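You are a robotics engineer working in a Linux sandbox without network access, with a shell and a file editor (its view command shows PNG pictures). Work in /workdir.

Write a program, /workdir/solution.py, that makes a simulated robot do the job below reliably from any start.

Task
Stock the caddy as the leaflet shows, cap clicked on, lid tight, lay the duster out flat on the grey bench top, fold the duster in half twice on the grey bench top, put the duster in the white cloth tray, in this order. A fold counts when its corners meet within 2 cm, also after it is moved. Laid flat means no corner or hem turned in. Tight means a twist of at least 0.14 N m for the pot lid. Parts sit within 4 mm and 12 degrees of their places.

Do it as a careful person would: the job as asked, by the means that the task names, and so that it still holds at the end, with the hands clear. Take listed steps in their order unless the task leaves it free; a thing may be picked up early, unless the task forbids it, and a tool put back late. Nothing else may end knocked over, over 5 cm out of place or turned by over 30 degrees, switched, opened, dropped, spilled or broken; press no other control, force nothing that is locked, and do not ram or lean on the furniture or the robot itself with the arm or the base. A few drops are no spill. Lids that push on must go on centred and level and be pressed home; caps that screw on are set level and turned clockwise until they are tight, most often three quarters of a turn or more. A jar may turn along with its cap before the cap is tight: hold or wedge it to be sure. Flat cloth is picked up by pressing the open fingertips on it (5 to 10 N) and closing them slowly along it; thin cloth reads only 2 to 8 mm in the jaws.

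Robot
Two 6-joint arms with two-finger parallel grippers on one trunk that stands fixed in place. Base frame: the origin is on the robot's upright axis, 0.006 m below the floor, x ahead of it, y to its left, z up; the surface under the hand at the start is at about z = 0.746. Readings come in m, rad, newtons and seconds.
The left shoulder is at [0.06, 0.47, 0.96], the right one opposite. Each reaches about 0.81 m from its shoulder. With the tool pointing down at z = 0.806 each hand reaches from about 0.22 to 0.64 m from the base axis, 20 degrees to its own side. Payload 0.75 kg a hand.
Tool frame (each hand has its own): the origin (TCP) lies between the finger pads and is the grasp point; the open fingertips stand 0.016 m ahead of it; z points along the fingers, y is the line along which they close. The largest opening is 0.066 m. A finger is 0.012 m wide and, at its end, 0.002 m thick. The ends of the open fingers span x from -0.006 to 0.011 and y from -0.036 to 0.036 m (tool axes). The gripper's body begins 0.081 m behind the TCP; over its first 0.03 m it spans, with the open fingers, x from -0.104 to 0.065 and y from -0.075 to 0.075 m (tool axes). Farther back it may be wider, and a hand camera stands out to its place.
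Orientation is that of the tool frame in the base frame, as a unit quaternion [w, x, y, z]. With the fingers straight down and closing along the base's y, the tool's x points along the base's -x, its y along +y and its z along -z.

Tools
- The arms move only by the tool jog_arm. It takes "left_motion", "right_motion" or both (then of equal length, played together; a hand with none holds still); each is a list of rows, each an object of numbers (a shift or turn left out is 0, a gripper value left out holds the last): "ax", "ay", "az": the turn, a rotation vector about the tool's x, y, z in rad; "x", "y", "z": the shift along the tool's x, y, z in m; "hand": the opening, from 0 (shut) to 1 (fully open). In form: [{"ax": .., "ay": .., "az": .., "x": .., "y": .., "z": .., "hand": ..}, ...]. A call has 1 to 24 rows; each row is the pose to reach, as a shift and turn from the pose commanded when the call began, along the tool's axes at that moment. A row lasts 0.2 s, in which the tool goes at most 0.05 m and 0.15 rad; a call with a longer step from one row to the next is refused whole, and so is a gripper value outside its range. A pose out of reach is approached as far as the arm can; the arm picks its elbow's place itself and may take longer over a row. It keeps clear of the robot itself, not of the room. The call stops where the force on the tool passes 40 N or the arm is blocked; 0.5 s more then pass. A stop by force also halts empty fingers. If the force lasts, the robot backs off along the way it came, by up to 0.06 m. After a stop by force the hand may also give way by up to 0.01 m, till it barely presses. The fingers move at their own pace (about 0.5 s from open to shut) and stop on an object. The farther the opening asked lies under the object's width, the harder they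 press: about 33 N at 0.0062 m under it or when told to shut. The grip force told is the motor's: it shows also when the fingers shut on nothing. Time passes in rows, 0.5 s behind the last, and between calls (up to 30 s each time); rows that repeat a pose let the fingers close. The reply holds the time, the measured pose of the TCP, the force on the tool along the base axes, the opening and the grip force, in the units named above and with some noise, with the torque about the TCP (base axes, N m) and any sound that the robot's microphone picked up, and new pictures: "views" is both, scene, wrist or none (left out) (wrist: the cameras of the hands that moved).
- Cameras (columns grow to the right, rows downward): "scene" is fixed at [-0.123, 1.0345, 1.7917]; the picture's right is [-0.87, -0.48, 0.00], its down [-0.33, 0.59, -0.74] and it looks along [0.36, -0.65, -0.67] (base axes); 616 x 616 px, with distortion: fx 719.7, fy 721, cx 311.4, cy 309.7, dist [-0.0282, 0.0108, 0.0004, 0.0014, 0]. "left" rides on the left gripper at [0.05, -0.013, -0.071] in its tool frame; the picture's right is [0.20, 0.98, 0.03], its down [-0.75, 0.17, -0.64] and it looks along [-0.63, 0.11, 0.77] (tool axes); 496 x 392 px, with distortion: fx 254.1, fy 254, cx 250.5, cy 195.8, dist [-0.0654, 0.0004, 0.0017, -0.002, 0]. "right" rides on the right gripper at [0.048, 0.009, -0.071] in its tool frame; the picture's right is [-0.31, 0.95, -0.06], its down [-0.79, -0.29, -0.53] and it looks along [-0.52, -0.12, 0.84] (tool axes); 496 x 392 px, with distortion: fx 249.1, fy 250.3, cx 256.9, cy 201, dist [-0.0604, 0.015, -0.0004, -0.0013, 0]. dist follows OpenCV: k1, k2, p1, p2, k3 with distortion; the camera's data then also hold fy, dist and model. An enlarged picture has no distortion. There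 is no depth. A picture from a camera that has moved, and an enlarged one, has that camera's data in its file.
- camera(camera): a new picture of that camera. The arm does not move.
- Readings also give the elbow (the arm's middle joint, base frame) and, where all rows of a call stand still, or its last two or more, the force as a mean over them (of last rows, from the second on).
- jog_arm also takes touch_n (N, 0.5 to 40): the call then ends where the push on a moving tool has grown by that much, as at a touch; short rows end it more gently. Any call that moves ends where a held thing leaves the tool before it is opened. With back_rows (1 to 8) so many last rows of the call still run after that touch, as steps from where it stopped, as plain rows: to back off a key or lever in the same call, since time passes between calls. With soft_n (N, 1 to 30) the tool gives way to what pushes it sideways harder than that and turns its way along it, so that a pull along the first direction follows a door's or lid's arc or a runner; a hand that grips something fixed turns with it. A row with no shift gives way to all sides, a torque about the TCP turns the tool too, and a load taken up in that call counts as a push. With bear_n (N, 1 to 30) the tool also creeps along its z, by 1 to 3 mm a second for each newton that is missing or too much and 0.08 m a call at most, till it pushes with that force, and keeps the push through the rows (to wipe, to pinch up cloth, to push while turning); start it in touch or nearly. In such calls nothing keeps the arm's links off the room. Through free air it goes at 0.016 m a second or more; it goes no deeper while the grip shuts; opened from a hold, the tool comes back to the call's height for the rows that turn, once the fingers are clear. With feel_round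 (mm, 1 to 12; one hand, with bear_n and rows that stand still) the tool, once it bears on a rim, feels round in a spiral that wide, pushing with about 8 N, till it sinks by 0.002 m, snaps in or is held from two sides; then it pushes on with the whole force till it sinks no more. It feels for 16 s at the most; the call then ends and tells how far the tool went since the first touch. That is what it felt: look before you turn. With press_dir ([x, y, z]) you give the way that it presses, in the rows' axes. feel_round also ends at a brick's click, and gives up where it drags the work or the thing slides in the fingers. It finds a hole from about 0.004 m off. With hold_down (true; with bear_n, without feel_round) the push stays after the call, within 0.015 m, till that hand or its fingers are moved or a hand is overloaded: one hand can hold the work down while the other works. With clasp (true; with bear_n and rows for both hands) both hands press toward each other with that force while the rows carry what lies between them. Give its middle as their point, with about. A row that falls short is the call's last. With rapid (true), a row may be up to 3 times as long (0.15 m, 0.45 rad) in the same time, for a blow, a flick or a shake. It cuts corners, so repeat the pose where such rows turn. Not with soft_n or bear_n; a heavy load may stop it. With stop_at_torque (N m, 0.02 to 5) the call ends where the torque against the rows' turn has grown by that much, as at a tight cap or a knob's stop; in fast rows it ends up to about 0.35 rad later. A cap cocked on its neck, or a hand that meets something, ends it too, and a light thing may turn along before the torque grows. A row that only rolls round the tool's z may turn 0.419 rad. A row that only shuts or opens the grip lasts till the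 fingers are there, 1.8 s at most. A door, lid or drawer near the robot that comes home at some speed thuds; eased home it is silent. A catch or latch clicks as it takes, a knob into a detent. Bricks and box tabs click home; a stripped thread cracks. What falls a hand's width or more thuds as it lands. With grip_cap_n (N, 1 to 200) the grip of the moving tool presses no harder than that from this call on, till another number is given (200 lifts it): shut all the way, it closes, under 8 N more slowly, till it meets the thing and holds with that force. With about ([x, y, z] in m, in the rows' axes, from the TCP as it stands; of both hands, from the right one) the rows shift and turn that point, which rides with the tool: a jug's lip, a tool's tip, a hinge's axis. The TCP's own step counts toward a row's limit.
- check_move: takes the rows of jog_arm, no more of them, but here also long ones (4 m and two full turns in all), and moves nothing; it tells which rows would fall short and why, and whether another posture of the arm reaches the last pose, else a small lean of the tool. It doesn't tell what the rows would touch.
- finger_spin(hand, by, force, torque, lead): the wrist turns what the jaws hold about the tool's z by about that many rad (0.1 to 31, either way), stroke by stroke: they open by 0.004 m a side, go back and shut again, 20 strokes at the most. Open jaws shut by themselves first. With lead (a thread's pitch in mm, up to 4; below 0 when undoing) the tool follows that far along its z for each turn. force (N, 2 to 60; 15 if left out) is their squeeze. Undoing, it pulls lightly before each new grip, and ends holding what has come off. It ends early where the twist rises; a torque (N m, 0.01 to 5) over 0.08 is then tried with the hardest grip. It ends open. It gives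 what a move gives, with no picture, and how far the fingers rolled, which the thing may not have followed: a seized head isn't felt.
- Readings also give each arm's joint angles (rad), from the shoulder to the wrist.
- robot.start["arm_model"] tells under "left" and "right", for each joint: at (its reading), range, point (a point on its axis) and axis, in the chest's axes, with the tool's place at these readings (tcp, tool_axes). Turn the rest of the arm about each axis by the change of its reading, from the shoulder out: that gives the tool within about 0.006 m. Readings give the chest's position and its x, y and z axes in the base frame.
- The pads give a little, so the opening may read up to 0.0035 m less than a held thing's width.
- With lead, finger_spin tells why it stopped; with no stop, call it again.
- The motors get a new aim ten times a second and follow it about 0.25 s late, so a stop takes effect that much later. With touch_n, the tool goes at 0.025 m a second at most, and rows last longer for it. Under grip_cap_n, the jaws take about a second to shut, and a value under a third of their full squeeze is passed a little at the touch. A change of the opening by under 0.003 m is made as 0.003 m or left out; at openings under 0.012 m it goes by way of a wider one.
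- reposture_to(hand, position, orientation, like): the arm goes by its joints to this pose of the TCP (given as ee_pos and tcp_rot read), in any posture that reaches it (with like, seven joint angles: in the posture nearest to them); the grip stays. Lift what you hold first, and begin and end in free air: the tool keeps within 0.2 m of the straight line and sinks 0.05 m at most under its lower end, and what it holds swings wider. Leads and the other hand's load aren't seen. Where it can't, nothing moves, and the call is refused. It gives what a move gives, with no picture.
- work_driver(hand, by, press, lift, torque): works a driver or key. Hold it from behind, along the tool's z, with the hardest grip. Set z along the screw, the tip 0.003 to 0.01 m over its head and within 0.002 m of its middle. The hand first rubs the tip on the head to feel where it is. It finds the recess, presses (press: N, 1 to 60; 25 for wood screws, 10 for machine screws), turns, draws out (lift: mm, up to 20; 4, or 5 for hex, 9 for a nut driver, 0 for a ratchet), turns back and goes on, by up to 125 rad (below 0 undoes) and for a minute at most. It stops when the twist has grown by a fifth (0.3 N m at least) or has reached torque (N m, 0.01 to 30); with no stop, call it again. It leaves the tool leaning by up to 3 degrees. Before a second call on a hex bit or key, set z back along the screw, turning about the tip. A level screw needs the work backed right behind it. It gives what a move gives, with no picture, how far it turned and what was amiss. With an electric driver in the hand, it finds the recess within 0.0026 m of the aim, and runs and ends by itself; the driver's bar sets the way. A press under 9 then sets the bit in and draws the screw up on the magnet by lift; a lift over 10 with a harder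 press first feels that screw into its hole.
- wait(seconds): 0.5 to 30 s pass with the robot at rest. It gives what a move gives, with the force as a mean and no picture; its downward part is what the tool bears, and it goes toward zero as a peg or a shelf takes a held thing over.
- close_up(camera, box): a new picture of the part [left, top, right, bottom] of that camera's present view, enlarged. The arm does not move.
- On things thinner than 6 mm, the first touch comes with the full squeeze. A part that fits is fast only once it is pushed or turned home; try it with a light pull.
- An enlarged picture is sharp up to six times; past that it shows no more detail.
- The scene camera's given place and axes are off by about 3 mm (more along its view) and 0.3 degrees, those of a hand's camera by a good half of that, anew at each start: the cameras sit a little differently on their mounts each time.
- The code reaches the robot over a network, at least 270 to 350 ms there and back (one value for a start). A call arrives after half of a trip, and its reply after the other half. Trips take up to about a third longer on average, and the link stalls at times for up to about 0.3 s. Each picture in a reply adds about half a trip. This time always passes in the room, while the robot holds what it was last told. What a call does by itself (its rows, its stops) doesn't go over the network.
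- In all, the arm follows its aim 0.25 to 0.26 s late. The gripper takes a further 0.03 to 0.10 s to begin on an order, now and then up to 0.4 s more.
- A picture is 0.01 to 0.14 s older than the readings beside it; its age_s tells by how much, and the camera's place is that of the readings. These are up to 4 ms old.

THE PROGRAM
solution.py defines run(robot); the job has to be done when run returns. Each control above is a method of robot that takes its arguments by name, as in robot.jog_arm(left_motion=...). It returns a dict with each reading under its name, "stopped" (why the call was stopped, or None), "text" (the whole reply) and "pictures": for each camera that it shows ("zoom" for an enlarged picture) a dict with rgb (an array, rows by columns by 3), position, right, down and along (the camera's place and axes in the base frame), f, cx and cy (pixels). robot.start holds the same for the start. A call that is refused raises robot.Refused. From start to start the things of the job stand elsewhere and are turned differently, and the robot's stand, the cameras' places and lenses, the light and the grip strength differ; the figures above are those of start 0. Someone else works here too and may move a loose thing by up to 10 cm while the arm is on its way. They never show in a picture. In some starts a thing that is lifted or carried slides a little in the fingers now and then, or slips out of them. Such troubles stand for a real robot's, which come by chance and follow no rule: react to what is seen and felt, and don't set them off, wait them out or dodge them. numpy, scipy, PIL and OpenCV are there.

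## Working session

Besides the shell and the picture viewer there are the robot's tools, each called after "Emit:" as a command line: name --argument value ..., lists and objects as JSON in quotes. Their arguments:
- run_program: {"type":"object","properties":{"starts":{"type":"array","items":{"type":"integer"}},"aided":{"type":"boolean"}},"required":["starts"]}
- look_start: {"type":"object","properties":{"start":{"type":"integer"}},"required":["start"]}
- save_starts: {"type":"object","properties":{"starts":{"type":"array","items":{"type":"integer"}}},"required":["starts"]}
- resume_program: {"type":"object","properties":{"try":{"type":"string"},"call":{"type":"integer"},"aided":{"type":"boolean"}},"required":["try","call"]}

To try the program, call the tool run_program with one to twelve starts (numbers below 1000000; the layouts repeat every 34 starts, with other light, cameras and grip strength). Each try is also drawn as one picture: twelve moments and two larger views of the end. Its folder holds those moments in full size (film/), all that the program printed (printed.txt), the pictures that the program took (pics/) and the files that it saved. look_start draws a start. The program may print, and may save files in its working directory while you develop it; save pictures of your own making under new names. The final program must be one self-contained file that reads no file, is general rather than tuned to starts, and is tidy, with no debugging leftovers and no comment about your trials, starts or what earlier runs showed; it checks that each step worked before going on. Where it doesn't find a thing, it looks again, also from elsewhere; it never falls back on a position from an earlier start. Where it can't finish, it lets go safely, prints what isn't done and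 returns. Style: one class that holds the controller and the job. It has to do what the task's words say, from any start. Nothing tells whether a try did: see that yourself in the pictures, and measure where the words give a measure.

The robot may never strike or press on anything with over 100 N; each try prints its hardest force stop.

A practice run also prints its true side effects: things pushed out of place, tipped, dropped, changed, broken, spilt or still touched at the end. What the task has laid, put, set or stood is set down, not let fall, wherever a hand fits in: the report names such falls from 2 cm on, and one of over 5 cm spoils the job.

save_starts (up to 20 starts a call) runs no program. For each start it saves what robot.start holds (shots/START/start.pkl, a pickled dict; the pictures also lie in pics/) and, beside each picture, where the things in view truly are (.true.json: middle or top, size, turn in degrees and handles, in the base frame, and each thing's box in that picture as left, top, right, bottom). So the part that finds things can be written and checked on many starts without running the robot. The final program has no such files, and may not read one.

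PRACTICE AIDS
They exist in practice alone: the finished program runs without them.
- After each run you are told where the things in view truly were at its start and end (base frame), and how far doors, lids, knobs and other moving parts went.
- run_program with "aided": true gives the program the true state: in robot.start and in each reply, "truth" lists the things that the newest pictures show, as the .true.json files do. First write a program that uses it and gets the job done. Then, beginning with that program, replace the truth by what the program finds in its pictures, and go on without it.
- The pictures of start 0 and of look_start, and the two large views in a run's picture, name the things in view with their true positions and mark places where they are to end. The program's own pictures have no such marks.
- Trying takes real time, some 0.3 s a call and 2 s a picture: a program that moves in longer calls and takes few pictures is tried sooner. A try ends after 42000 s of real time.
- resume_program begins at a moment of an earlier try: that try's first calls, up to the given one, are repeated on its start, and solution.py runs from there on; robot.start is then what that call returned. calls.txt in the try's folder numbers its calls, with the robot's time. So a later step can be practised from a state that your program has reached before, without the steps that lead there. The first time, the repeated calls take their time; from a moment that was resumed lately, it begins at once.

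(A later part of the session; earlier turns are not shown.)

```bash
cd /workdir && cp -r src src_bak_093 && cat > tmp/e1.py <<'EOF'
from dev.ed import *
C='30_control.py';P='35_plan.py';L='70_cloth.py';J='90_job.py'
sub(C,"""            pieces = int(max(max(length(step[:3]) / 0.148, length(step[3:]) / 0.049) for step in steps)) + 1
""","""            longest = max(max(length(step[:3]) / 0.148, length(step[3:]) / 0.049) for step in steps)
            pieces = int(longest / (3 if options.get("rapid") else 1)) + 1
""")
sub(C,"def follow(self, paths, widths=None, touching=False):","def follow(self, paths, widths=None, touching=False, **options):")
sub(C,"""for hand, path in paths.items()}, widths)
        if reply["stopped"]:
            raise RuntimeError(reply["stopped"])
""","""for hand, path in paths.items()}, widths, **options)
        if reply["stopped"] or "meet the other arm" in reply["text"]:
            raise RuntimeError(reply["stopped"] or "the arms are in each other's way")
""")
put(P,'go','''
    def hand_gap(self, postures):
        """How near the hands and forearms come to each other."""
        points = hand_points(0.03)[hand_points(0.03)[:, 2] < -0.05]
        left, right = (np.vstack([carry(self.tool(hand, q), points), self.arm_spine(hand, q)[7:14, :3]])
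                       for hand, q in {**self.q, **postures}.items())
        girth = np.r_[np.zeros(len(points)), np.full(7, 0.05)]
        return (length(left[:, None] - right) - girth[:, None] - girth).min()

    def go(self, goals, widths):
        """Take one or both arms to some postures; where they would meet, one waits or both swing outward."""
        routes, options = {hand: np.array([self.q[hand], *self.route(hand, q)]) for hand, q in goals.items()}, []
        wanted = min(0.03, self.hand_gap({}) - 0.002, self.hand_gap(goals) - 0.002)
        for outward, delay in itertools.product((0.0, 0.12, 0.25), (0, 4, -4, 10, -10, 24, -24)):
            paths = {}
            for hand, route in routes.items():
                route = route - outward * np.outer(np.sin(np.linspace(0, np.pi, len(route))), np.eye(6)[0])
                paths[hand] = [*[route[0]] * int(SENSE[hand] * delay), *route[1:]]
            options.append((min(self.hand_gap({hand: path[:row + 1][-1] for hand, path in paths.items()})
                                for row in range(max(map(len, paths.values())))), paths))
            if options[-1][0] >= wanted:
                break
        if outward or delay: self.note('   go', outward, delay, options[0][0], options[-1][0])  #D
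        self.follow(max(options, key=lambda option: option[0])[1], widths)
''')
sub(P,"""self.go({hand: self.resting_posture(hand, points) for hand in HANDS})""","""goals = {hand: self.resting_posture(hand, points) for hand in HANDS}
        if any(np.abs(q - self.q[hand]).max() > 0.05 for hand, q in goals.items()):
            self.go(goals, {hand: OPENING for hand in HANDS if not self.held[hand]})""")
sub(L,"self.go(goals)",'self.go(goals, {"left": OPENING, "right": 0.022})')
put(L,'hand_gap','''
    def postures(self, stances):
        return {hand: self.posture(hand, tips @ pose(np.eye(3), -TIPS)) for hand, tips in stances.items()}
''')
sub(L,"self.hand_gap(stop) > 0.025","self.hand_gap(self.postures(stop)) > 0.025")
sub(L,"self.follow({hand: self.route(hand, q) for hand, q in goals.items()}, dict.fromkeys(goals, width))","self.go(goals, dict.fromkeys(goals, width))")
EOF
python tmp/e1.py 2>&1 || PYTHONPATH=$PYTHONPATH:. python tmp/e1.py; grep -n "self.go(\|hand_gap" src/*.py; cat tmp/k4.py | head -50; cat dev/util.py
```

```text
src/35_plan.py:66:            self.go(goals, {hand: OPENING for hand in HANDS if not self.held[hand]})
src/35_plan.py:68:    def hand_gap(self, postures):
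src/35_plan.py:79:        wanted = min(0.03, self.hand_gap({}) - 0.002, self.hand_gap(goals) - 0.002)
src/35_plan.py:85:            options.append((min(self.hand_gap({hand: path[:row + 1][-1] for hand, path in paths.items()})
src/70_cloth.py:90:            self.go(goals, {"left": OPENING, "right": 0.022})
src/70_cloth.py:146:            if all(self.hand_gap(self.postures(stop)) > 0.025 for stop in stops):
src/70_cloth.py:180:        self.go(goals, dict.fromkeys(goals, width))
from dev.util import *
j=state('093_start30','site');j.note=lambda *a:0;j.place={'leaflet':j.place['leaflet']};print(j.level)
j.site=pose(np.eye(3),[.43,0,j.level])
for L in (.272,.354):
  print('side hem of length',L,' rows x near corner, cols y',np.arange(.06,.22,.02).round(2))
  for x in np.arange(.23,.36,.02):
    row=''
    for y in np.arange(.06,.22,.02):
        W=.626-L;c=np.array([[x+L,y,0],[x+L,y-W,0],[x,y-W,0],[x,y,0]])+j.level*UP;rim=even_ring(c);C=rim_corners(rim)
        h=max(zip(C,C[1:]+C[:1]),key=lambda h:(h[0][0]+h[1][0])[1]);row+=' #' if j.hem_grips(rim,*h) else ' .'
    print(round(x,2),row)
for r in (10,12,13,14,2,28,30,32,33,5,6):
    j=state(f'093_start{r}','site');print(r,j.site[:2,3],round(bearing(j.site[:,0]),2),'edge margin',j.bench_margin(carry(j.site,box_corners(DUSTER_SIZE)[:4])).min().round(3),{n:round(float(distance_to(n,j.place[n],carry(j.site,even_ring(box_corners(DUSTER_SIZE)[:4]))).min()),3) for n in ('caddy','tray','rest','leaflet') if n in j.place})
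import sys,glob,json,pickle;sys.path[:0]=['/workdir/dev','/workdir/tmp']
from lib import *
from mont import mont
def views(run):
    """call number -> (view loader, log entry)"""
    run=sorted(glob.glob(f'/workdir/runs/{run}*'),key=len)[0];log=pickle.load(open(run+'/log.pkl','rb'))
    fs=sorted(glob.glob(run+'/pics/*.png'),key=lambda f:int(f.split('/')[-1].split('_')[0]));ls=[l for l in log if l['control'] in('camera','close_up')]
    fs=fs[len(fs)-len(ls):]
    return {l['n']:(f,l) for f,l in zip(fs,ls)}
def load(e):
    f,l=e;p=json.load(open(f[:-3]+'json'));p['rgb']=cv2.imread(f)[...,::-1];return make_view(p,l['frame'],l['grey'])
def state(run,name=''):
    run=sorted(glob.glob(f'/workdir/runs/{run}*'),key=len)[0];f=sorted(glob.glob(f'{run}/state_*{name}.pkl'),key=lambda f:int(f.split('state_')[1].split('_')[0]))[-1]
    j=Dev.__new__(Dev);j.__dict__.update(pickle.load(open(f,'rb')));j.note=print;return j
def bgr(im): return (im*150).clip(0,255).astype(np.uint8)[...,::-1].copy()
def topdown(v,c,half=.25,cell=.001): return bgr(sample(v['image'],project(v,level_grid(np.array(c),half,cell)[::-1,::-1].transpose(1,0,2))))
```

```bash
cd /workdir && cat > tmp/e2.py <<'EOF'
from dev.ed import *
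import re
H='10_head.py';C='30_control.py';P='35_plan.py';L='70_cloth.py';J='90_job.py'
put(P,'go','''
    def go(self, goals, widths):
        """Take one or both arms to some postures; where they would meet, one waits or both swing outward."""
        routes, options = {hand: np.array([self.q[hand], *self.route(hand, q)]) for hand, q in goals.items()}, []
        wanted = min(0.03, self.hand_gap({}) - 0.002, self.hand_gap(goals) - 0.002)
        for outward, delay in itertools.product((0.0, 0.12, 0.25), (0, 4, -4, 10, -10, 24, -24)):
            paths = {}
            for hand, route in routes.items():
                swung = route - outward * np.outer(np.sin(np.linspace(0, np.pi, len(route))), np.eye(6)[0])
                clear = outward and min(self.clearance(hand, q, skip=("duster",)) for q in swung) > 0.005
                paths[hand] = [*[route[0]] * int(SENSE[hand] * delay), *(swung if clear else route)[1:]]
            options.append((min(self.hand_gap({hand: path[:row + 1][-1] for hand, path in paths.items()})
                                for row in range(max(map(len, paths.values())))), paths))
            if options[-1][0] >= wanted:
                break
        if outward or delay: self.note('   go', outward, delay, options[0][0], options[-1][0])  #D
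        self.follow(max(options, key=lambda option: option[0])[1], widths)
''')
sub(H,'SIDE_DEPTH =','''# The swing that sets the hanging duster down: the hands' lead over the landing place, and their height less the duster's.
SWING = [(-0.086, -0.002), (-0.026, -0.002), (0.034, -0.002), (-0.002, -0.029), (-0.038, -0.057), (-0.064, -0.093),
         (-0.082, -0.115), (-0.094, -0.129)]
SIDE_DEPTH =''')
sub(C,"""        self.turned_over = False
        self.smoothed = []
""","")
put(L,'sweep','''
    def joint_rows(self, rows):
        """The joint paths that take the fingertips through rows of stances."""
        paths = {hand: [] for hand in rows[0]}
        for stances, (hand, path) in itertools.product(rows, paths.items()):
            path.append(self.next_posture(hand, stances[hand], [self.q[hand], *path][-1]))
        return paths

    def sweep(self, stops, step=0.02, widths=None, touching=True):
        """Move the fingertips of one or both hands, in step, through some poses."""
        stops = [{hand: self.tips(hand) for hand in stops[0]}, *stops]
        moves = np.array([[six_of(inverse(a[hand]) @ b[hand]) for hand in a] for a, b in zip(stops, stops[1:])])
        rows = np.r_[0, np.cumsum(np.maximum(length(moves[..., :3]) / 0.12, length(moves[..., 3:]) / step).max(1) + 1e-6)]
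        parts = np.interp(self.eased(rows[-1]) * rows[-1], rows, range(len(rows)))
        self.follow(self.joint_rows([{hand: between(stops[i][hand], stops[i + 1][hand], part - i) for hand in stops[0]}
                                     for part in parts for i in [min(int(part), len(moves) - 1)]]), widths, touching)
''')
put(L,'press','''
    def press(self, rows, widths, force):
        """Take the fingertips through rows of stances and openings while they bear on the bench."""
        aims = {hand: self.lead(hand, path) + [self.strain(hand, q, force * ramp(i, -1, 1)) for i, q in enumerate(path)]
                for hand, path in self.joint_rows(rows).items()}
        self.play(aims, dict.fromkeys(aims, widths))
''')
put(L,'draw_corner','''
    def draw_corner(self, rim, jobs, pinned=False):
        """Of some jobs, each a point of the rim and a goal, do the longest: slide that corner of the duster there.

        If it is to be pinned, the other hand holds its far end down meanwhile.
        """
        options = []
        for (index, goal), hand in itertools.product(jobs, HANDS):
            inward = unit(rim[index - 15] + rim[(index + 15) % len(rim)] - 2 * rim[index])
            spot = rim[index] + 0.014 * inward
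            options += [(merit + 10 * length(goal - spot) - 0.5 * abs(path[0][:3, 1] @ inward), hand, path[0], goal - spot)
                        for merit, path in self.stances(hand, spot, ANY_WAY, [pose(np.eye(3), part * (goal - spot)) for part in (0.5, 1.0)])
                        if not pinned or SENSE[hand] * (spot - rim.mean(0))[1] < 0]
        if not options:
            raise RuntimeError("the duster is out of reach")
        _, hand, tips, move = max(options, key=lambda option: option[0])
        self.note('PULL', hand, tips[:2, 3], move[:2], pinned)  #D
        self.pulls += 1
        self.take_aim({hand: tips}, rim)
        self.place["duster"] = shifted(self.place["duster"], move / 2)
        end = rim[(rim @ move).argmin()]
        pair = pinned and self.pair_up({hand: [(0.0, [tips])], OTHER[hand]: self.stances(
            OTHER[hand], end + 0.02 * unit(rim.mean(0) - end), ANY_WAY)})
        if pair:
            pin = {OTHER[hand]: pair[1][OTHER[hand]]}
            self.hover_over(self.raised(pair[1], 0.07), 0.012)
            self.touch_down(pair[1], 0.012)
            self.press([pin] * 3, 0.012, 7.0)
        self.rub({hand: tips}, tips, shifted(tips, move), 0.012, 3.0)
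        if pair:
            self.sweep([self.raised(pin, 0.07)], touching=False)
''')
sub(L,"""                               for hand in HANDS])

    def smooth""","""                               for hand in HANDS], self.pulls > 2 and ring_area(rim) < 0.6 * DUSTER_SIZE[:2].prod())

    def smooth""")
put(L,'smooth','@@')
sub(L,'@@\n\n','')
sub(L,"+ 0.3 * ahead + 0.8 * aside ** 2 * (len(widths) > 1) + self.random.normal(0, 0.15))","+ 0.15 * ahead + 0.3 * aside ** 2 * (len(widths) > 1) + self.random.normal(0, min(0.07 * self.hangs, 0.4)))")
sub(L,"""        A heap is best taken by its near side.  Of a duster that has been spread, a hem at
        the side is preferred, since hanging opens what is at the bottom.
""","""        A heap is best taken by its near side, and a duster that has been spread by its best
        hem, since hanging opens what is at the bottom.  Chance keeps a vain choice from lasting.
""")
sub(L,"""            goal = carry(self.site, [0.11 * side, -SENSE[hand] * (length(first[0] - second[0]) / 2 - 0.03), 0])
""","""            goal = carry(self.site, [0.11 * side, -SENSE[hand] * (apart / 2 - 0.03), 0])
""")
sub(L,"""        side = 1 if inward @ self.site[:3, 0] < -0.5 else -1
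""","""        side, apart = 1 if inward @ self.site[:3, 0] < -0.5 else -1, length(first[0] - second[0])
""")
put(L,'reach_hem','''
    def reach_hem(self, rim, widths):
        """How to take the best hem in reach; or None, after a pull that brings one into reach or into sight."""
        hems = self.hems(rim, widths)[:3]
        for corners in hems:
            grips = self.hem_grips(rim, *corners)
            if grips:
                return grips
        for near, far in (sorted((corner[0] for corner in corners), key=lambda tip: tip[0]) for corners in hems):
            if far[0] - near[0] > 0.15 and self.pulls < 2:
                return self.draw_corner(rim, [(length(rim - near).argmin(), near + 0.075 * unit((rim.mean(0) - near) * EY))])
        return self.pull_out(rim)
''')
put(L,'hem_line','''
    def hem_line(self, depth=DUSTER_SIZE[0]):
        """Where on the site the held hem is to lie when so much cloth hangs from it."""
        spare, side = (depth - DUSTER_SIZE[0]) / 2, self.hem[2]
        return self.site @ pose(np.eye(3), [side * (DUSTER_SIZE[0] + spare - 0.024) / 2 - 0.012 + (side > 0) * spare / 2,
                                            np.clip(-self.site[1, 3], -spare, spare), 0])
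''')
sub(L,"""        self.sweep([lifted, self.raised(midway, 0.06, {hand: SENSE[hand] * unit(apart) for hand in HANDS}, (span - length(apart)) / 2),
                    aloft], 0.025)
""","""        midway = self.raised(midway, 0.06, {hand: SENSE[hand] * unit(apart) for hand in HANDS}, (span - length(apart)) / 2)
        try:
            self.sweep([lifted, midway, aloft], 0.025)
        except RuntimeError:
            if self.tips("left")[2, 3] < midway["left"][2, 3]:
                self.sweep([lifted, self.raised(stances, 0.01)])
            raise
""")
put(L,'lay_hem','''
    def fling(self, line, span, depth, back, way):
        """Swing the hanging duster, so that its lower hem lands so far back from a line with its edge pointing on that way."""
        rows = [self.hem_poses(line, span, back + way * lead, depth + rise, 1, -0.15) for lead, rise in V.get('swing', SWING)]  #D
        if 0:  #D
         rows = [self.hem_poses(line, span, back + way * lead, depth + rise, 1, -0.15) for lead, rise in SWING]
        self.sweep(rows[:1], 0.02)
        self.follow(self.joint_rows(rows[1:]), touching=True, rapid=True)
        self.snap('flung', self.site[:3, 3], (0.36, 0.4, 0.1))  #D

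    def lay_hem(self, line, span, stops):
        """Bring the held hem by way of some stops down to a line, and stroke its corners out."""
        stops = [*stops, (0.004, 0.025, 0.35, 0.15), (0.0, 0.004, 0)]
        self.sweep([self.hem_poses(line, span, *stop) for stop in stops], 0.016)
        self.snap('down', line[:3, 3], (0.3, span + 0.1, 0.02))  #D
        ends, side = self.hem_poses(line, span, 0.0, 0.0, 0), self.hem[2]
        ways = {hand: unit(side * line[:3, 0] - SENSE[hand] * line[:3, 1]) for hand in HANDS}
        self.stroke(ends, np.r_[0, np.linspace(0, 0.042, 7), 0.042], 3.0, ways)
        self.sweep([self.raised(ends, 0.07, ways, 0.021)], touching=False)
''')
sub(L,"""        rows = [self.hem_poses(line, span, back + way * lead, depth + rise, 1, -0.15) for lead, rise in V.get('swing', SWING)]  #D
        if 0:  #D
         rows""","        rows")
put(L,'trail','''
    def let_go(self):
        """Part the hands, and lay down what they still hold of the duster, drawing it toward the site's near corners."""
        if self.hand_gap({}) < 0.02:
            way = unit(flat(np.subtract(*(carry(self.tool(hand), -0.1 * UP) for hand in HANDS))))
            self.sweep([{hand: shifted(self.tips(hand), 0.01 * UP - 0.025 * SENSE[hand] * way) for hand in HANDS}])
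        holds = {hand: self.tips(hand) for hand in HANDS if self.holds_cloth(hand)}
        if any(tips[2, 3] > self.level + 0.07 for tips in holds.values()):
            stops = [{hand: pose(swing(tips[:3, 2], -UP) @ tips[:3, :3], self.site_corner(hand, side, 0.085) + way)
                      for hand, tips in holds.items()} for side, way in ((1, 0.25 * UP), (-1, 0.015 * UP - 0.04 * EX))]
            for hand in set(HANDS) - set(holds):
                self.go({hand: self.resting_posture(hand, away_from=carry(self.site, box_corners((0.3, 0.3, 0.3))))}, {})
            self.sweep(stops, 0.025)
''')
put(L,'spread','''
    def spread(self, rim):
        """Hang the duster by a hem and draw it over the site; a heap with no hem is pulled wider."""
        grips = self.reach_hem(rim, DUSTER_SIZE[:2])
        if not grips:
            return
        self.folds, self.hangs, self.pulls = 0, self.hangs + 1, 0
        span = self.hang(rim, *grips)
        depth = DUSTER_SIZE[int(span < 0.26)]
        self.note('LAY', depth)  #D
        self.fling(self.hem_line(depth), span, depth, depth - 0.024, 1)
        self.lay_hem(self.hem_line(depth), span, [(0.14, 0.13, 1), (0.09, 0.08, 0.85, 0.18), (0.025, 0.055, 0.6, 0.18)])
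''')
put(L,'flatten','@@')
sub(L,'@@\n\n','')
sub(L,"self.flatten(rim)","self.spread(rim)")
sub(L,"""            self.sweep([self.hem_poses(self.hem_line(), span, *stop, 1, -0.15) for stop in [(0.1, 0.25), (-0.02, 0.27)]], 0.025)
            self.sweep([self.hem_poses(self.hem_line(), span, *stop, 1, -0.12) for stop in [(0.025, 0.225), (0.12, 0.16), (0.22, 0.09)]], 0.016)
""","""            self.fling(self.hem_line(), span, DUSTER_SIZE[0], 0.015, -1)
            self.sweep([self.hem_poses(self.hem_line(), span, 0.22, 0.09, 1, -0.12)], 0.016)
""")
sub(J,"""        laden = {hand: self.tips(hand) for hand in HANDS if self.site is not None and self.holds_cloth(hand)}
        if any(tips[2, 3] > self.level + 0.05 for tips in laden.values()):
            self.trail(laden)
""","""        if self.site is not None:
            self.let_go()
""")
EOF
python tmp/e2.py && cat > tmp/k5.py <<'EOF'
"""plan view of sites"""
from dev.util import *
def planview(j,tag):
    im=np.full((400,560,3),255,np.uint8);P=lambda p:np.c_[(0.7-p[:,1])*400,(1.05-p[:,0])*400].astype(np.int32)
    cv2.polylines(im,[P(carry(j.bench,box_corners((*BENCH_SIZE,0))[:4]))],True,(120,120,120))
    for n,c in dict(caddy=(255,0,0),tray=(0,0,0),rest=(0,120,255),duster=(0,200,200)).items():
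        if n in j.place: cv2.polylines(im,[P(carry(j.place[n],box_corners(BOXES[n])[:4]))],True,c)
    if hasattr(j,'caddy0'): cv2.polylines(im,[P(carry(j.caddy0[1],box_corners(CADDY_SIZE)[:4]))],True,(255,200,200))
    if 'leaflet' in j.place: cv2.polylines(im,[P(carry(j.place['leaflet'],np.array([[-.21,0,0],[.21,0,0],[.21,.146,0],[-.21,.146,0]])))],True,(255,0,255))
    if j.site is not None: cv2.polylines(im,[P(carry(j.site,box_corners(DUSTER_SIZE)[:4]))],True,(0,160,0),2)
    cv2.circle(im,tuple(P(np.array([[.172,0,0]]))[0]),3,0);cv2.putText(im,tag,(5,15),0,.5,0);return im
if __name__=='__main__':
    mont([planview(state(r[5:],'site'),r[5:]) for g in sys.argv[1:] for r in sorted(glob.glob('runs/'+g)) if glob.glob(r+'/state*site.pkl')],'tmp/o.png',4)
EOF
python build.py - && python tmp/k5.py '093*'
```

```text
(no output)
```

View /workdir/tmp/o.png

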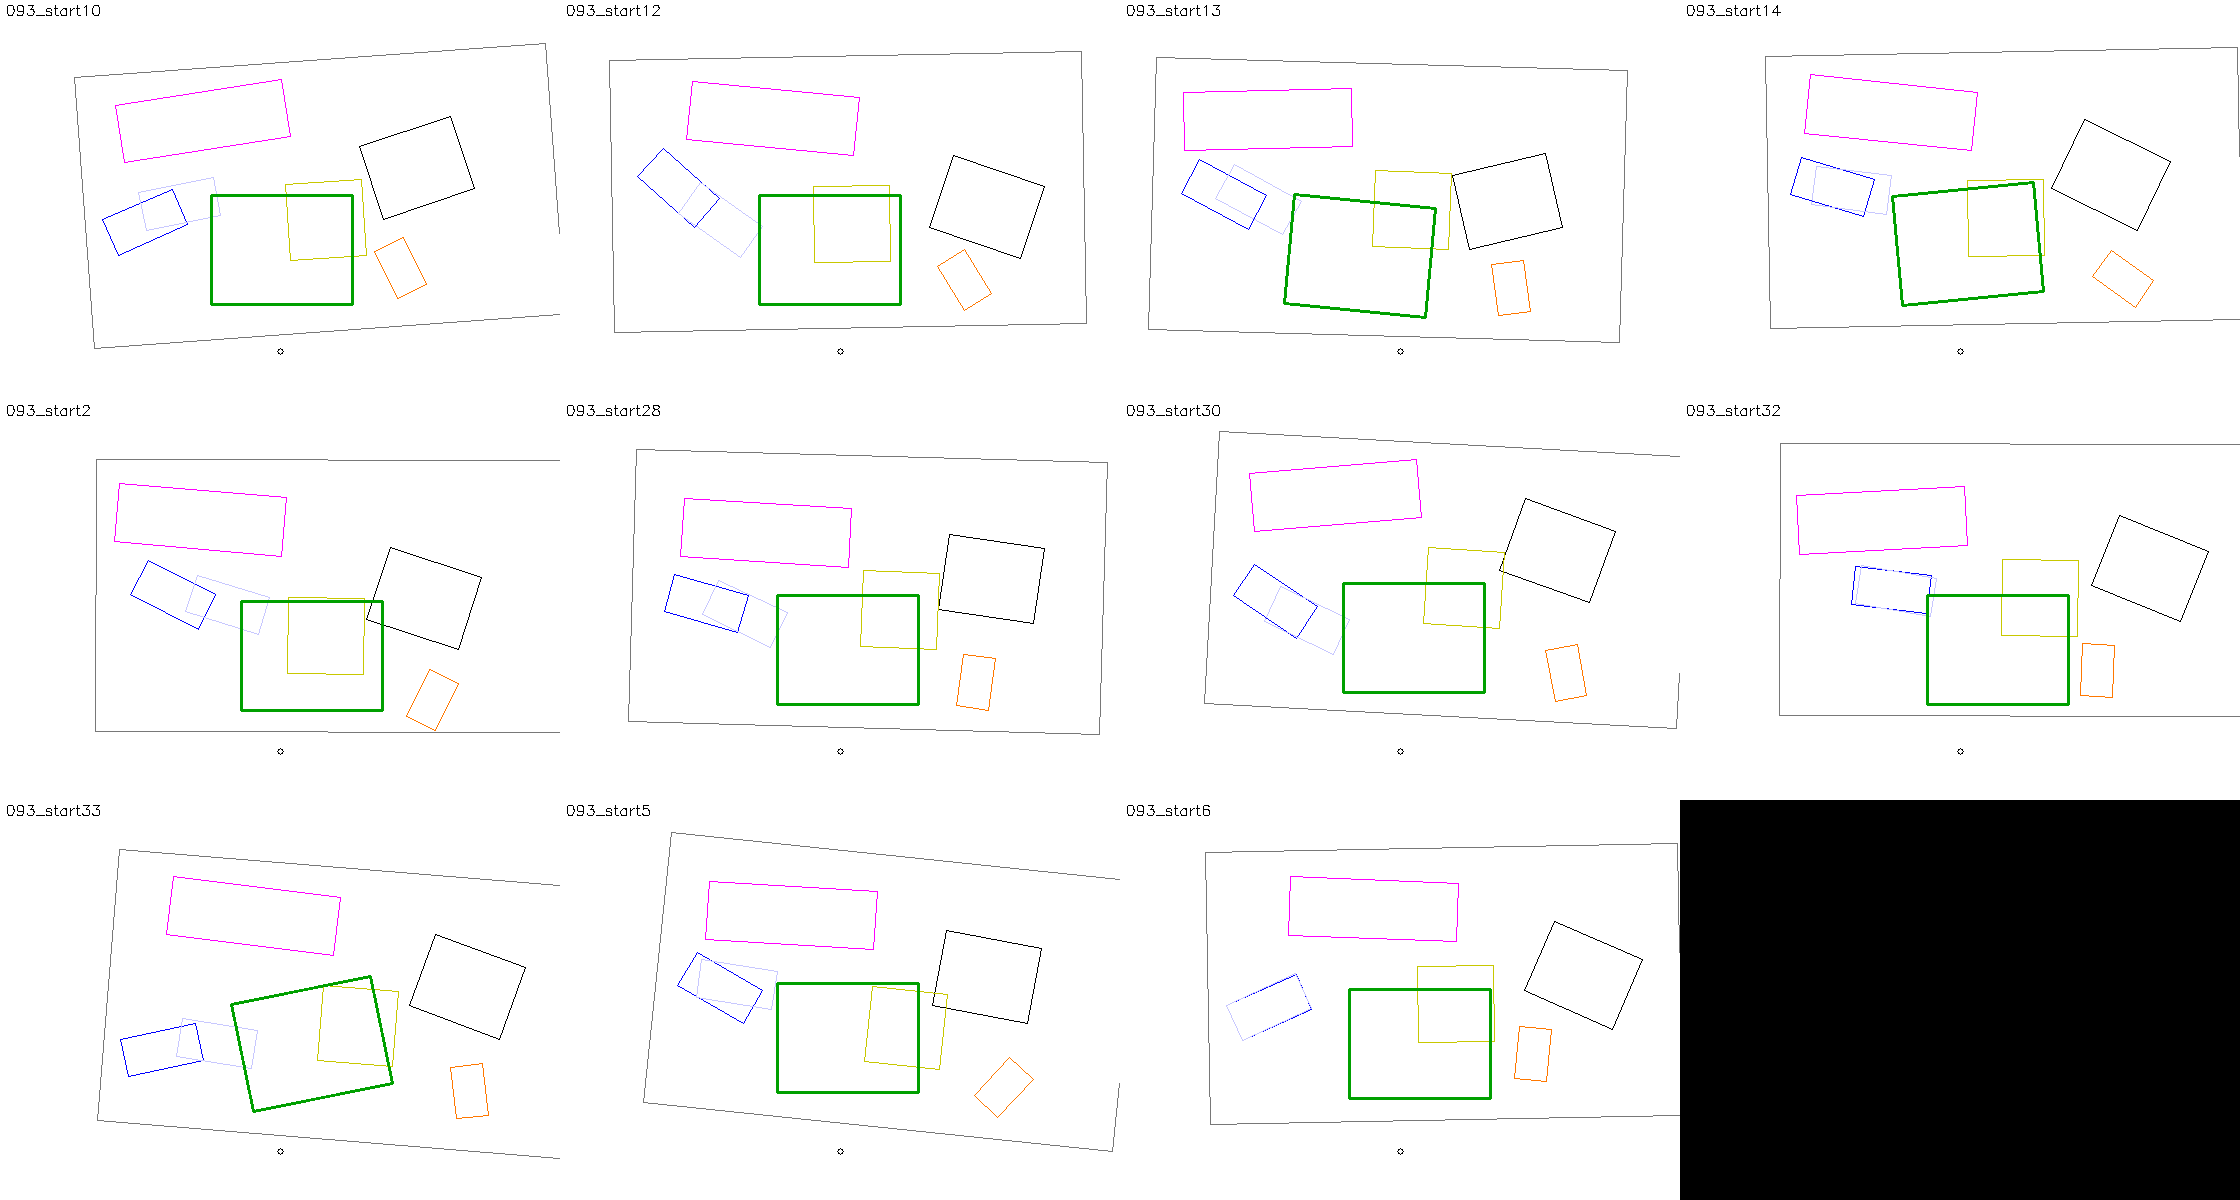

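```bash
cd /workdir && cat > tmp/e3.py <<'EOF'
from dev.ed import *
H='10_head.py';C='30_control.py';P='35_plan.py';L='70_cloth.py';J='90_job.py'
sub(L,"""        self.slide(hand, shifted(tool, shift), 0.01, touching=True)
""","""        self.slide(hand, shifted(tool, shift + 0.025 * unit(shift)), 0.01, touching=True)
""")
sub(L,"""self.move_caddy(shifted(self.place["caddy"], shift))
        self.slide""","""self.move_caddy(self.towed(name, shift))
        self.slide""")
sub(L,"self.move_caddy(shifted(here, shift))","self.move_caddy(self.towed(name, shift))")
sub(L,"    def towing(self, name, shift):",'''    def towed(self, name, shift):
        """Where the caddy comes to stand when it is towed by the can or the pot's lid; it swings in behind them."""
        hitch, caddy = self.seat(name)[:3, 3], self.place["caddy"]
        swerve = wrap(bearing(shift) - bearing(hitch - caddy[:3, 3])) * (1 - np.exp(-length(shift) / 0.14))
        return shifted(hinge(about_z(swerve), hitch) @ caddy, shift)

    def towing(self, name, shift):''')
put(L,'clear_site','''
    def tows(self):
        """The tows that keep the caddy on the bench and clear of the other things: (part to hold, shift)."""
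        for name, way in itertools.product(TOW_AT, np.arange(-5, 6) * 0.15):
            for far in np.arange(0.04, 0.33, 0.03):
                shift = far * np.sign(HOLES[SEATS[name][0]][0]) * heading(bearing(self.place["caddy"][:, 0]) + way)
                edge = even_ring(self.caddy_corners(self.towed(name, shift))[:4], 0.02)
                if self.bench_margin(edge).min() < 0.03 or any(distance_to(thing, self.place[thing], edge).min() < 0.03
                                                               for thing in {"leaflet", "tray", "rest"} & set(self.place)):
                    break
                yield name, shift

    def choose_site(self, tows):
        """Choose where the duster is to lie flat; gives the tow that makes room for it there, or None."""
        shapes = DUSTER_SIZE, DUSTER_SIZE[[1, 0, 2]], 0.4 * DUSTER_SIZE
        ring = np.vstack([even_ring(box_corners(size)[:4], 0.0447) + 0.02 * (size[0] > size[1]) * EX for size in shapes])
        sites = np.array([pose(about_z(yaw), spot) for yaw in np.arange(-3, 4) * 0.1
                          for spot in level_grid(np.array([0.44, -0.02, self.level]), 0.15, 0.015).reshape(-1, 3)
                          if abs(spot[0] - 0.44) < 0.07])
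        rims = ring @ sites[:, :3, :3].transpose(0, 2, 1) + sites[:, None, :3, 3]

        def room(name, frame, enough):
            gaps = distance_to(name, frame, rims.reshape(-1, 3) + 0.003 * UP).reshape(len(sites), -1)
            return -np.maximum(enough - gaps.min(1), 0) ** 2

        reach = np.max([length(flat(sites[:, :3, 3] + sites[:, :3, :3] @ [0.11, -0.145 * SENSE[hand], 0] - SHOULDER[hand]))
                        for hand in HANDS], 0)
        merit = (sum(room(name, self.place[name], 0.07) for name in ("tray", "rest", "leaflet") if name in self.place)
                 - np.maximum(0.04 - self.bench_margin(rims).min(1), 0) ** 2 - 0.5 * np.maximum(reach - 0.58, 0) ** 2)
        options = []
        for name, shift in [("can", np.zeros(3)), *tows]:
            caddy = self.towed(name, shift)
            total = merit + 0.6 * room("caddy", caddy, 0.12)
            cost = 0.0006 * shift.any() + 0.003 * length(shift) + 0.001 * length(caddy[:3, 0] - self.place["caddy"][:3, 0])
            options.append((total.max() - cost, name, shift, sites[total.argmax()]))
        for score, name, shift, self.site in sorted(options, key=lambda option: -option[0]):
            self.note('site', score * 1e3, shift, self.site[:3, 3], bearing(self.site[:, 0]))  #D
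            if not shift.any():
                return None
            towing = self.towing(name, shift)
            if towing:
                return name, shift, *towing

    def clear_site(self):
        """Draw the caddy aside while it is in the duster's way."""
        for left in range(3, -1, -1):
            tow = self.choose_site(self.tows() if left else ())
            if not tow:
                return
            self.tow_caddy(*tow)

    def return_caddy(self, home):
        """Draw the caddy back to where it stood."""
        def astray(frame):
            return length(self.caddy_corners(frame) - self.caddy_corners(home)).mean()

        for _ in range(3):
            tows = sorted((tow for tow in self.tows() if astray(self.towed(*tow)) < astray(self.place["caddy"]) - 0.02),
                          key=lambda tow: astray(self.towed(*tow)))
            tow = next(((*tow, *towing) for tow in tows[:20] for towing in [self.towing(*tow)] if towing), None)
            if tow:
                self.tow_caddy(*tow)
''')
EOF
python tmp/e3.py && python build.py - && ls -d runs/09[0-2]* | tr '\n' ' ' && ls runs/09[01]*/state*s[it]* | head -50 && cat > tmp/k6.py <<'EOF'
from k5 import *
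ims=[]
for g in sys.argv[1:]:
  for r in sorted(glob.glob('runs/'+g)):
    if not glob.glob(r+'/state*stocked.pkl'): continue
    j=state(r[5:],'stocked');j.note=lambda *a:0;t=time.time();home=j.place['caddy'];j.caddy0=(0,home);T=[]
    if glob.glob(r+'/state*site.pkl'): j.place['tray']=state(r[5:],'site').place['tray']
    j.tow_caddy=lambda n,s,*a:(T.append((n,s[:2])),j.move_caddy(j.towed(n,s)))
    j.clear_site();ims.append(planview(j,r[5:]));t=time.time()-t;T.append('|');j.return_caddy(home)
    print(r,round(t,1),j.site[:2,3],round(bearing(j.site[:,0]),1),T,six_of(inverse(home)@j.place['caddy'])[2:5])
while len(ims)%4: ims.append(ims[0]*0)
mont(ims,'tmp/o.png',4)
EOF
python tmp/k6.py '093*'
```

```text
runs/092_start145 runs/092_start77 runs/092_start9 runs/093_start10 1.9 [ 0.41 -0.01] 0.0 [('can', array([0.02, 0.1 ])), '|', ('lid', array([-0.01, -0.1 ]))] [-0.24  0.    0.03]
runs/093_start12 2.0 [0.41 0.02] 0.0 [('lid', array([0.04, 0.12])), '|', ('can', array([-0.04, -0.12]))] [0.35 0.   0.02]
runs/093_start13 1.7 [0.41 0.08] -0.1 [('lid', array([0.01, 0.1 ])), '|', ('can', array([-0.03, -0.1 ]))] [ 0.29 -0.    0.03]
runs/093_start14 1.7 [ 0.41 -0.04] 0.0 [('can', array([0.03, 0.06])), '|', ('lid', array([-0.03, -0.06]))] [-0.13 -0.    0.02]
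runs/093_start2 1.5 [ 0.4  -0.02] 0.0 [('lid', array([-0.06,  0.18])), '|', ('can', array([ 0.02, -0.19]))] [ 0.54 -0.02  0.05]
runs/093_start28 1.8 [ 0.41 -0.01] 0.0 [('can', array([0.03, 0.16])), '|', ('lid', array([-0.08, -0.14]))] [-0.12 -0.   -0.  ]
runs/093_start30 1.5 [ 0.47 -0.04] 0.1 [('lid', array([-0.02,  0.1 ])), '|', ('can', array([-0.01, -0.1 ]))] [ 0.37 -0.01  0.03]
runs/093_start32 1.1 [ 0.42 -0.07] 0.0 [('can', array([-0.05,  0.15])), '|', ('lid', array([ 0.  , -0.13])), ('lid', array([-0.02, -0.04]))] [-0.06  0.01  0.  ]
runs/093_start33 1.8 [ 0.4  -0.08] 0.0 [('can', array([0.03, 0.13])), '|', ('lid', array([-0.04, -0.12]))] [-0.2  -0.01  0.01]
runs/093_start5 1.5 [ 0.4  -0.05] -0.1 [('can', array([0.03, 0.06])), '|', ('lid', array([-0.05, -0.05]))] [-0.07 -0.    0.  ]
runs/093_start6 0.4 [ 0.42 -0.05] 0.0 ['|'] [0. 0. 0.]ls: cannot access 'runs/09[01]*/state*s[it]*': No such file or directory
```

View /workdir/tmp/o.png

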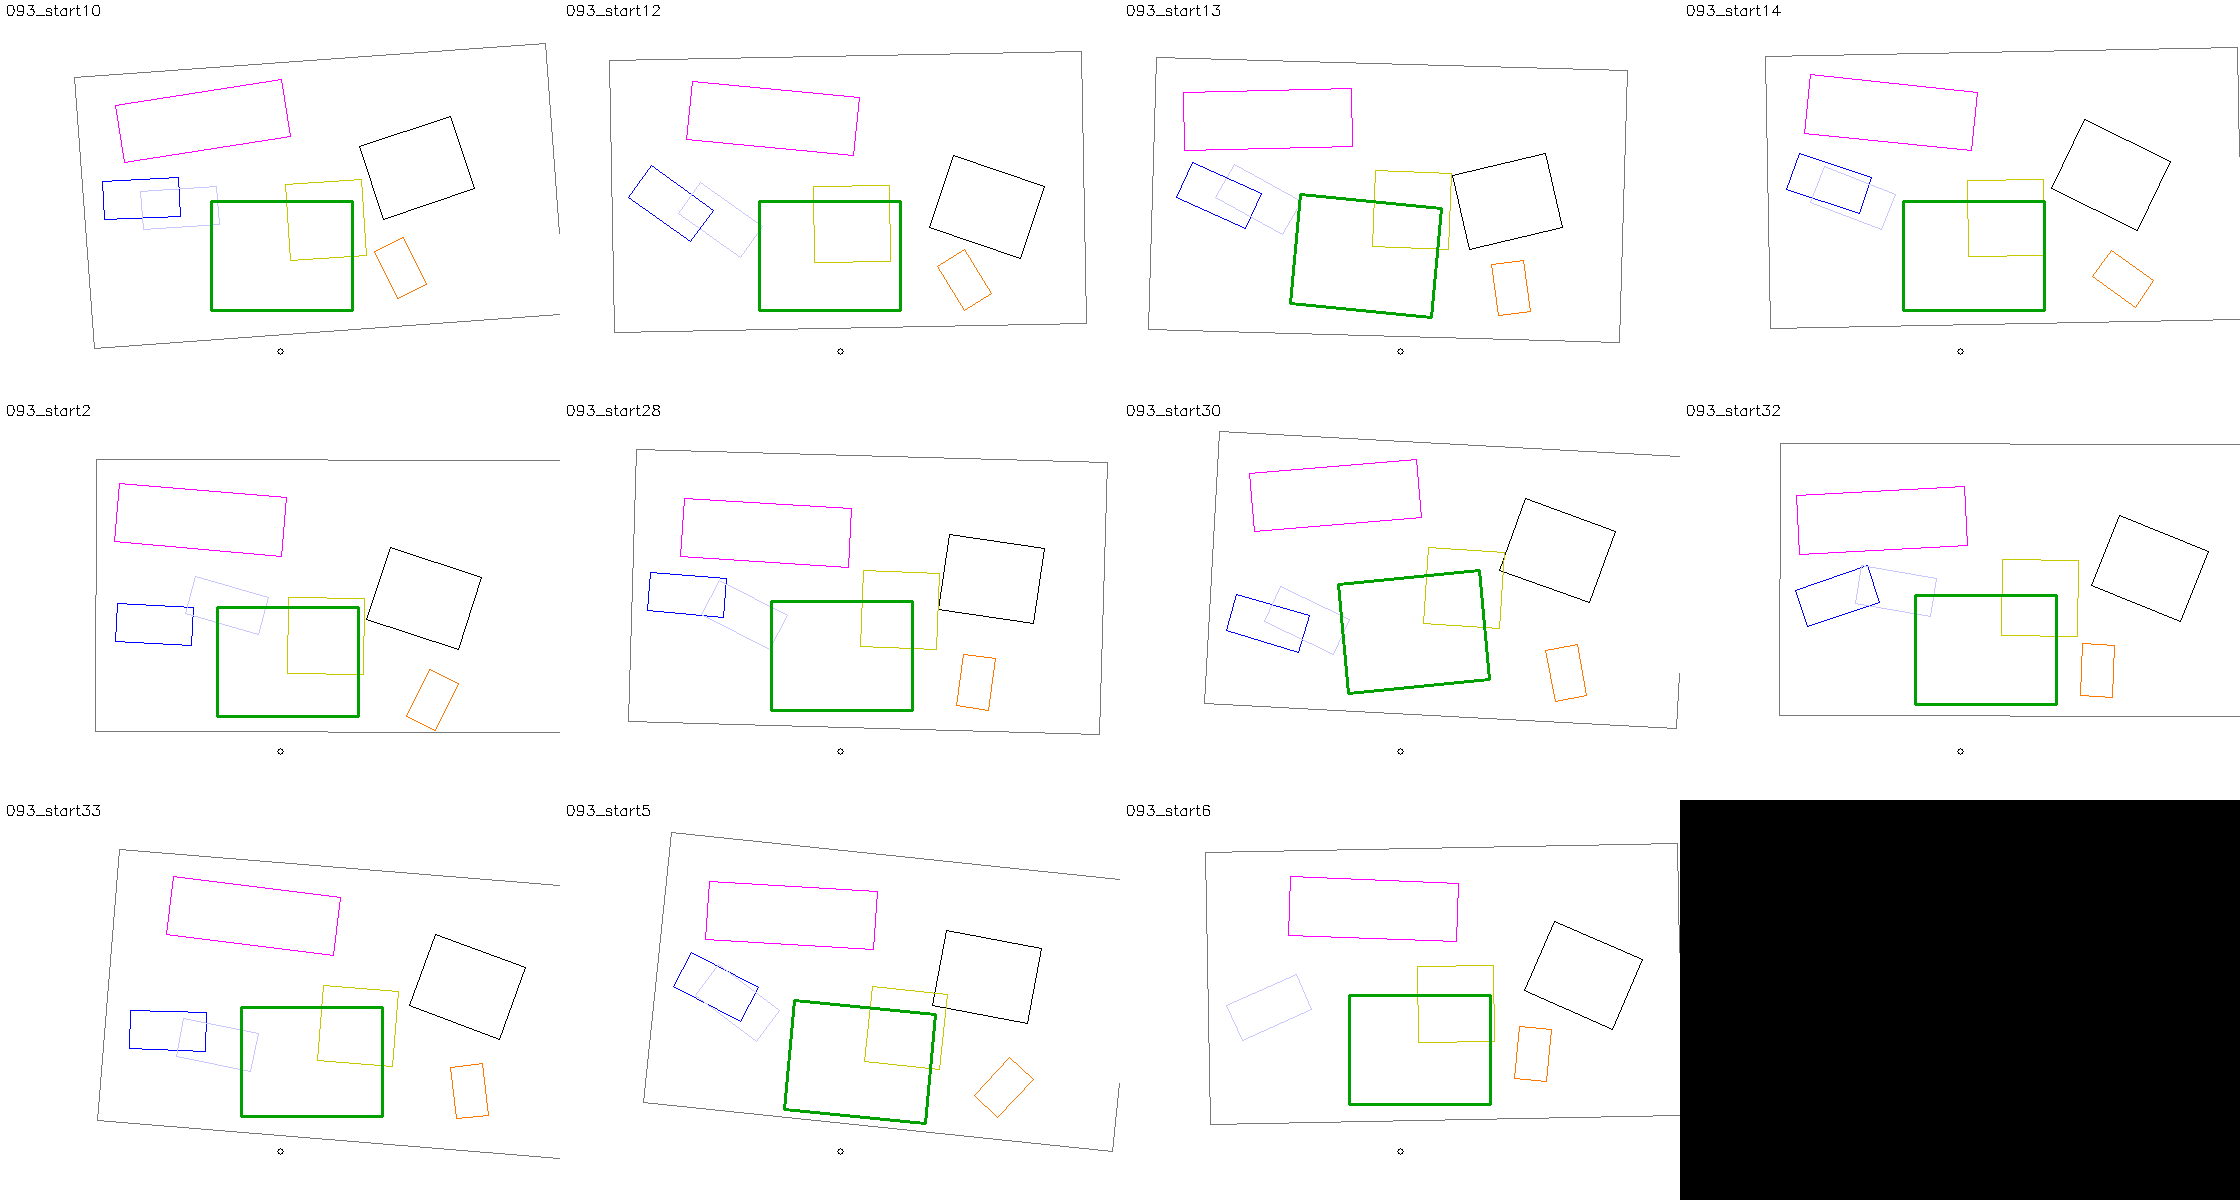

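```bash
cd /workdir && cat > tmp/e4.py <<'EOF'
from dev.ed import *
L='70_cloth.py'
sub(L,"""                 - np.maximum(0.04 - self.bench_margin(rims).min(1), 0) ** 2 - 0.5 * np.maximum(reach - 0.58, 0) ** 2)""",
"""                 - 2 * np.maximum(0.035 - self.bench_margin(rims).min(1), 0) ** 2 - 0.5 * np.maximum(reach - 0.58, 0) ** 2
                 - 3 * np.maximum(0.265 - rims[..., 0].min(1), 0) ** 2)""")
sub('tmp/k3.py',"s.hand_gap({h:s.tips(h) for h in HANDS})","s.hand_gap({})")
sub('tmp/k3.py',"return dict(stopped=None,whole=True)","return dict(stopped=None,whole=True,text='')")
sub('tmp/k3.py',"for h in HANDS})\ndef trial","for h in HANDS},{})\ndef trial")
sub('tmp/k3.py',"j.spread(rim,over)","j.spread(rim)")
sub('tmp/k3.py',"for over in (0,1)","for over in (0,)")
sub('tmp/k3.py',"trial(r,f'smooth {a}',lambda j:j.smooth(even_ring(carry(j.site,box_corners(DUSTER_SIZE)[:4])),carry(j.site,np.round(heading(a*np.pi/4))*DUSTER_SIZE/2)))","trial(r,f'pin {a}',lambda j:(setattr(j,'pulls',3),j.pull_out(even_ring(carry(j.site,box_corners((.17,.19,0))[:4]+.04*heading(a*np.pi/4))))))")
sub('tmp/k3.py',"c=carry(j.site@pose(about_z(np.pi/2*turned),.02*turned*EX)","c=carry(j.site@pose(about_z(np.pi/2*turned),turned*np.array([.02,np.clip(-j.site[1,3],-.04,.04),0]))")
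EOF
python tmp/e4.py && python build.py - && python tmp/k6.py '093*' && time python tmp/k3.py 093_start14
```

```text
runs/093_start10 2.2 [ 0.42 -0.01] 0.0 [('can', array([0.02, 0.1 ])), '|', ('lid', array([-0.01, -0.1 ]))] [-0.24  0.    0.03]
runs/093_start12 2.3 [0.42 0.02] 0.0 [('lid', array([0.04, 0.12])), '|', ('can', array([-0.04, -0.12]))] [0.35 0.   0.02]
runs/093_start13 2.1 [0.41 0.07] 0.0 [('lid', array([0.01, 0.1 ])), '|', ('can', array([-0.03, -0.1 ]))] [ 0.29 -0.    0.03]
runs/093_start14 2.0 [ 0.42 -0.02] 0.0 [('can', array([0.03, 0.07])), '|', ('lid', array([-0.04, -0.06]))] [-0.13 -0.    0.01]
runs/093_start2 1.7 [ 0.42 -0.02] 0.0 [('lid', array([-0.06,  0.18])), '|', ('can', array([ 0.02, -0.19]))] [ 0.54 -0.02  0.05]
runs/093_start28 2.0 [ 0.42 -0.01] 0.0 [('can', array([0.03, 0.16])), '|', ('lid', array([-0.08, -0.14]))] [-0.12 -0.   -0.  ]
runs/093_start30 1.7 [ 0.47 -0.04] 0.1 [('lid', array([-0.02,  0.1 ])), '|', ('can', array([-0.01, -0.1 ]))] [ 0.37 -0.01  0.03]
runs/093_start32 1.4 [ 0.44 -0.07] 0.0 [('can', array([-0.05,  0.15])), '|', ('lid', array([ 0.  , -0.13])), ('lid', array([-0.02, -0.04]))] [-0.06  0.01  0.  ]
runs/093_start33 2.0 [ 0.41 -0.08] 0.0 [('can', array([0.03, 0.13])), '|', ('lid', array([-0.04, -0.12]))] [-0.2  -0.01  0.01]
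runs/093_start5 2.1 [ 0.44 -0.01] -0.1 [('can', array([0.02, 0.07])), '|', ('lid', array([-0.05, -0.05]))] [-0.01 -0.    0.  ]
runs/093_start6 0.4 [ 0.44 -0.05] 0.0 ['|'] [0. 0. 0.]
093_start14 hem near turned0 over0 {'jump': 0.315, 'room': 0.085, 'clear': 0.033, 'low': 0.006, 'gap': 0.045} 
093_start14 fold 0 {'jump': 0.292, 'room': 0.1, 'clear': 0.027, 'low': 0.005, 'gap': 0.045} 
093_start14 hem near turned1 over0 {'jump': 0.3, 'room': 0.085, 'clear': 0.015, 'low': 0.002, 'gap': 0.037} 
093_start14 hem right turned0 over0 {'jump': 0.175, 'room': 0.108, 'clear': 0.074, 'low': 0.014, 'gap': 0.11} KeyError('pull')
093_start14 hem right turned1 over0 {'jump': 0.16, 'room': 0.108, 'clear': 0.047, 'low': 0.014, 'gap': 0.095} KeyError('pull')
093_start14 fold 1 {'jump': 0.16, 'room': 0.108, 'clear': 0.047, 'low': 0.014, 'gap': 0.095} KeyError('pull')
093_start14 hem far turned0 over0 {'jump': 0.3, 'room': -0.078, 'clear': 0.007, 'low': -0.003, 'gap': 0.098} 
093_start14 fold 2 {'jump': 0.315, 'room': -0.078, 'clear': 0.007, 'low': -0.003, 'gap': 0.098} 
093_start14 hem far turned1 over0 {'jump': 0.311, 'room': -0.078, 'clear': 0.008, 'low': -0.013, 'gap': 0.089} 
093_start14 hem left turned0 over0 {'jump': 0.3, 'room': 0.085, 'clear': 0.01, 'low': -0.009, 'gap': 0.048} 
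093_start14 hem left turned1 over0 {'jump': 0.315, 'room': 0.085, 'clear': 0.008, 'low': -0.01, 'gap': 0.063} 
093_start14 fold 3 {'jump': 0.28, 'room': 0.1, 'clear': 0.008, 'low': -0.01, 'gap': 0.063} 
093_start14 pin 0 {'jump': 0.161, 'room': 0.108, 'clear': 0.067, 'low': -0.001, 'gap': 0.047} 
093_start14 pin 1 {'jump': 0.151, 'room': 0.108, 'clear': 0.06, 'low': 0.002, 'gap': 0.042} 
093_start14 pin 2 {'jump': 0.156, 'room': 0.108, 'clear': 0.069, 'low': 0.003, 'gap': 0.036} 
093_start14 pin 3 {'jump': 0.161, 'room': 0.108, 'clear': 0.087, 'low': 0.004, 'gap': 0.031} 
093_start14 pin 4 {'jump': 0.157, 'room': 0.108, 'clear': 0.078, 'low': 0.005, 'gap': 0.029} 
093_start14 pin 5 {'jump': 0.163, 'room': 0.108, 'clear': 0.07, 'low': 0.003, 'gap': 0.018} 
093_start14 pin 6 {'jump': 0.163, 'room': 0.108, 'clear': 0.057, 'low': 0.002, 'gap': 0.028} 
093_start14 pin 7 {'jump': 0.163, 'room': 0.108, 'clear': 0.042, 'low': 0.0, 'gap': 0.043} 
real	0m35.839s
user	0m35.221s
sys	0m0.095s
```

```bash
cd /workdir && python - <<'EOF'
from dev.ed import *
sub('70_cloth.py',"self.lay_hem(line @ pose(np.eye(3), 0.01 * side * EX), span, [])","self.lay_hem(line @ pose(np.eye(3), 0.005 * side * EX), span, [])")
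EOF
cat > tmp/y3.py <<'EOF'
def experiment(j):
    V['limit']=2700
    if not j.seated:
        j.achieve(j.prepare,tries=3);j.home=j.place['caddy'];j.mark('cal')
        for n in SEATS:
            j.achieve(j.stock,n,tries=6)
            if n=='lid': j.achieve(j.tighten_lid,tries=2);j.mark('tight')
        j.park(j.caddy_corners());j.mark('stocked')
    if j.site is None: j.achieve(j.find_tray,tries=2);j.achieve(j.clear_site,tries=2);j.mark('site')
    j.achieve(j.fold_duster,tries=8);j.mark('folded');j.achieve(j.put_away,tries=2);j.mark('away');j.achieve(j.return_caddy,j.home,tries=2);j.mark('end')
EOF
python build.py tmp/y3.py; df -h /workdir | tail -1
```

```text
/dev/vda        252G  8.1G   74G  10% /
```

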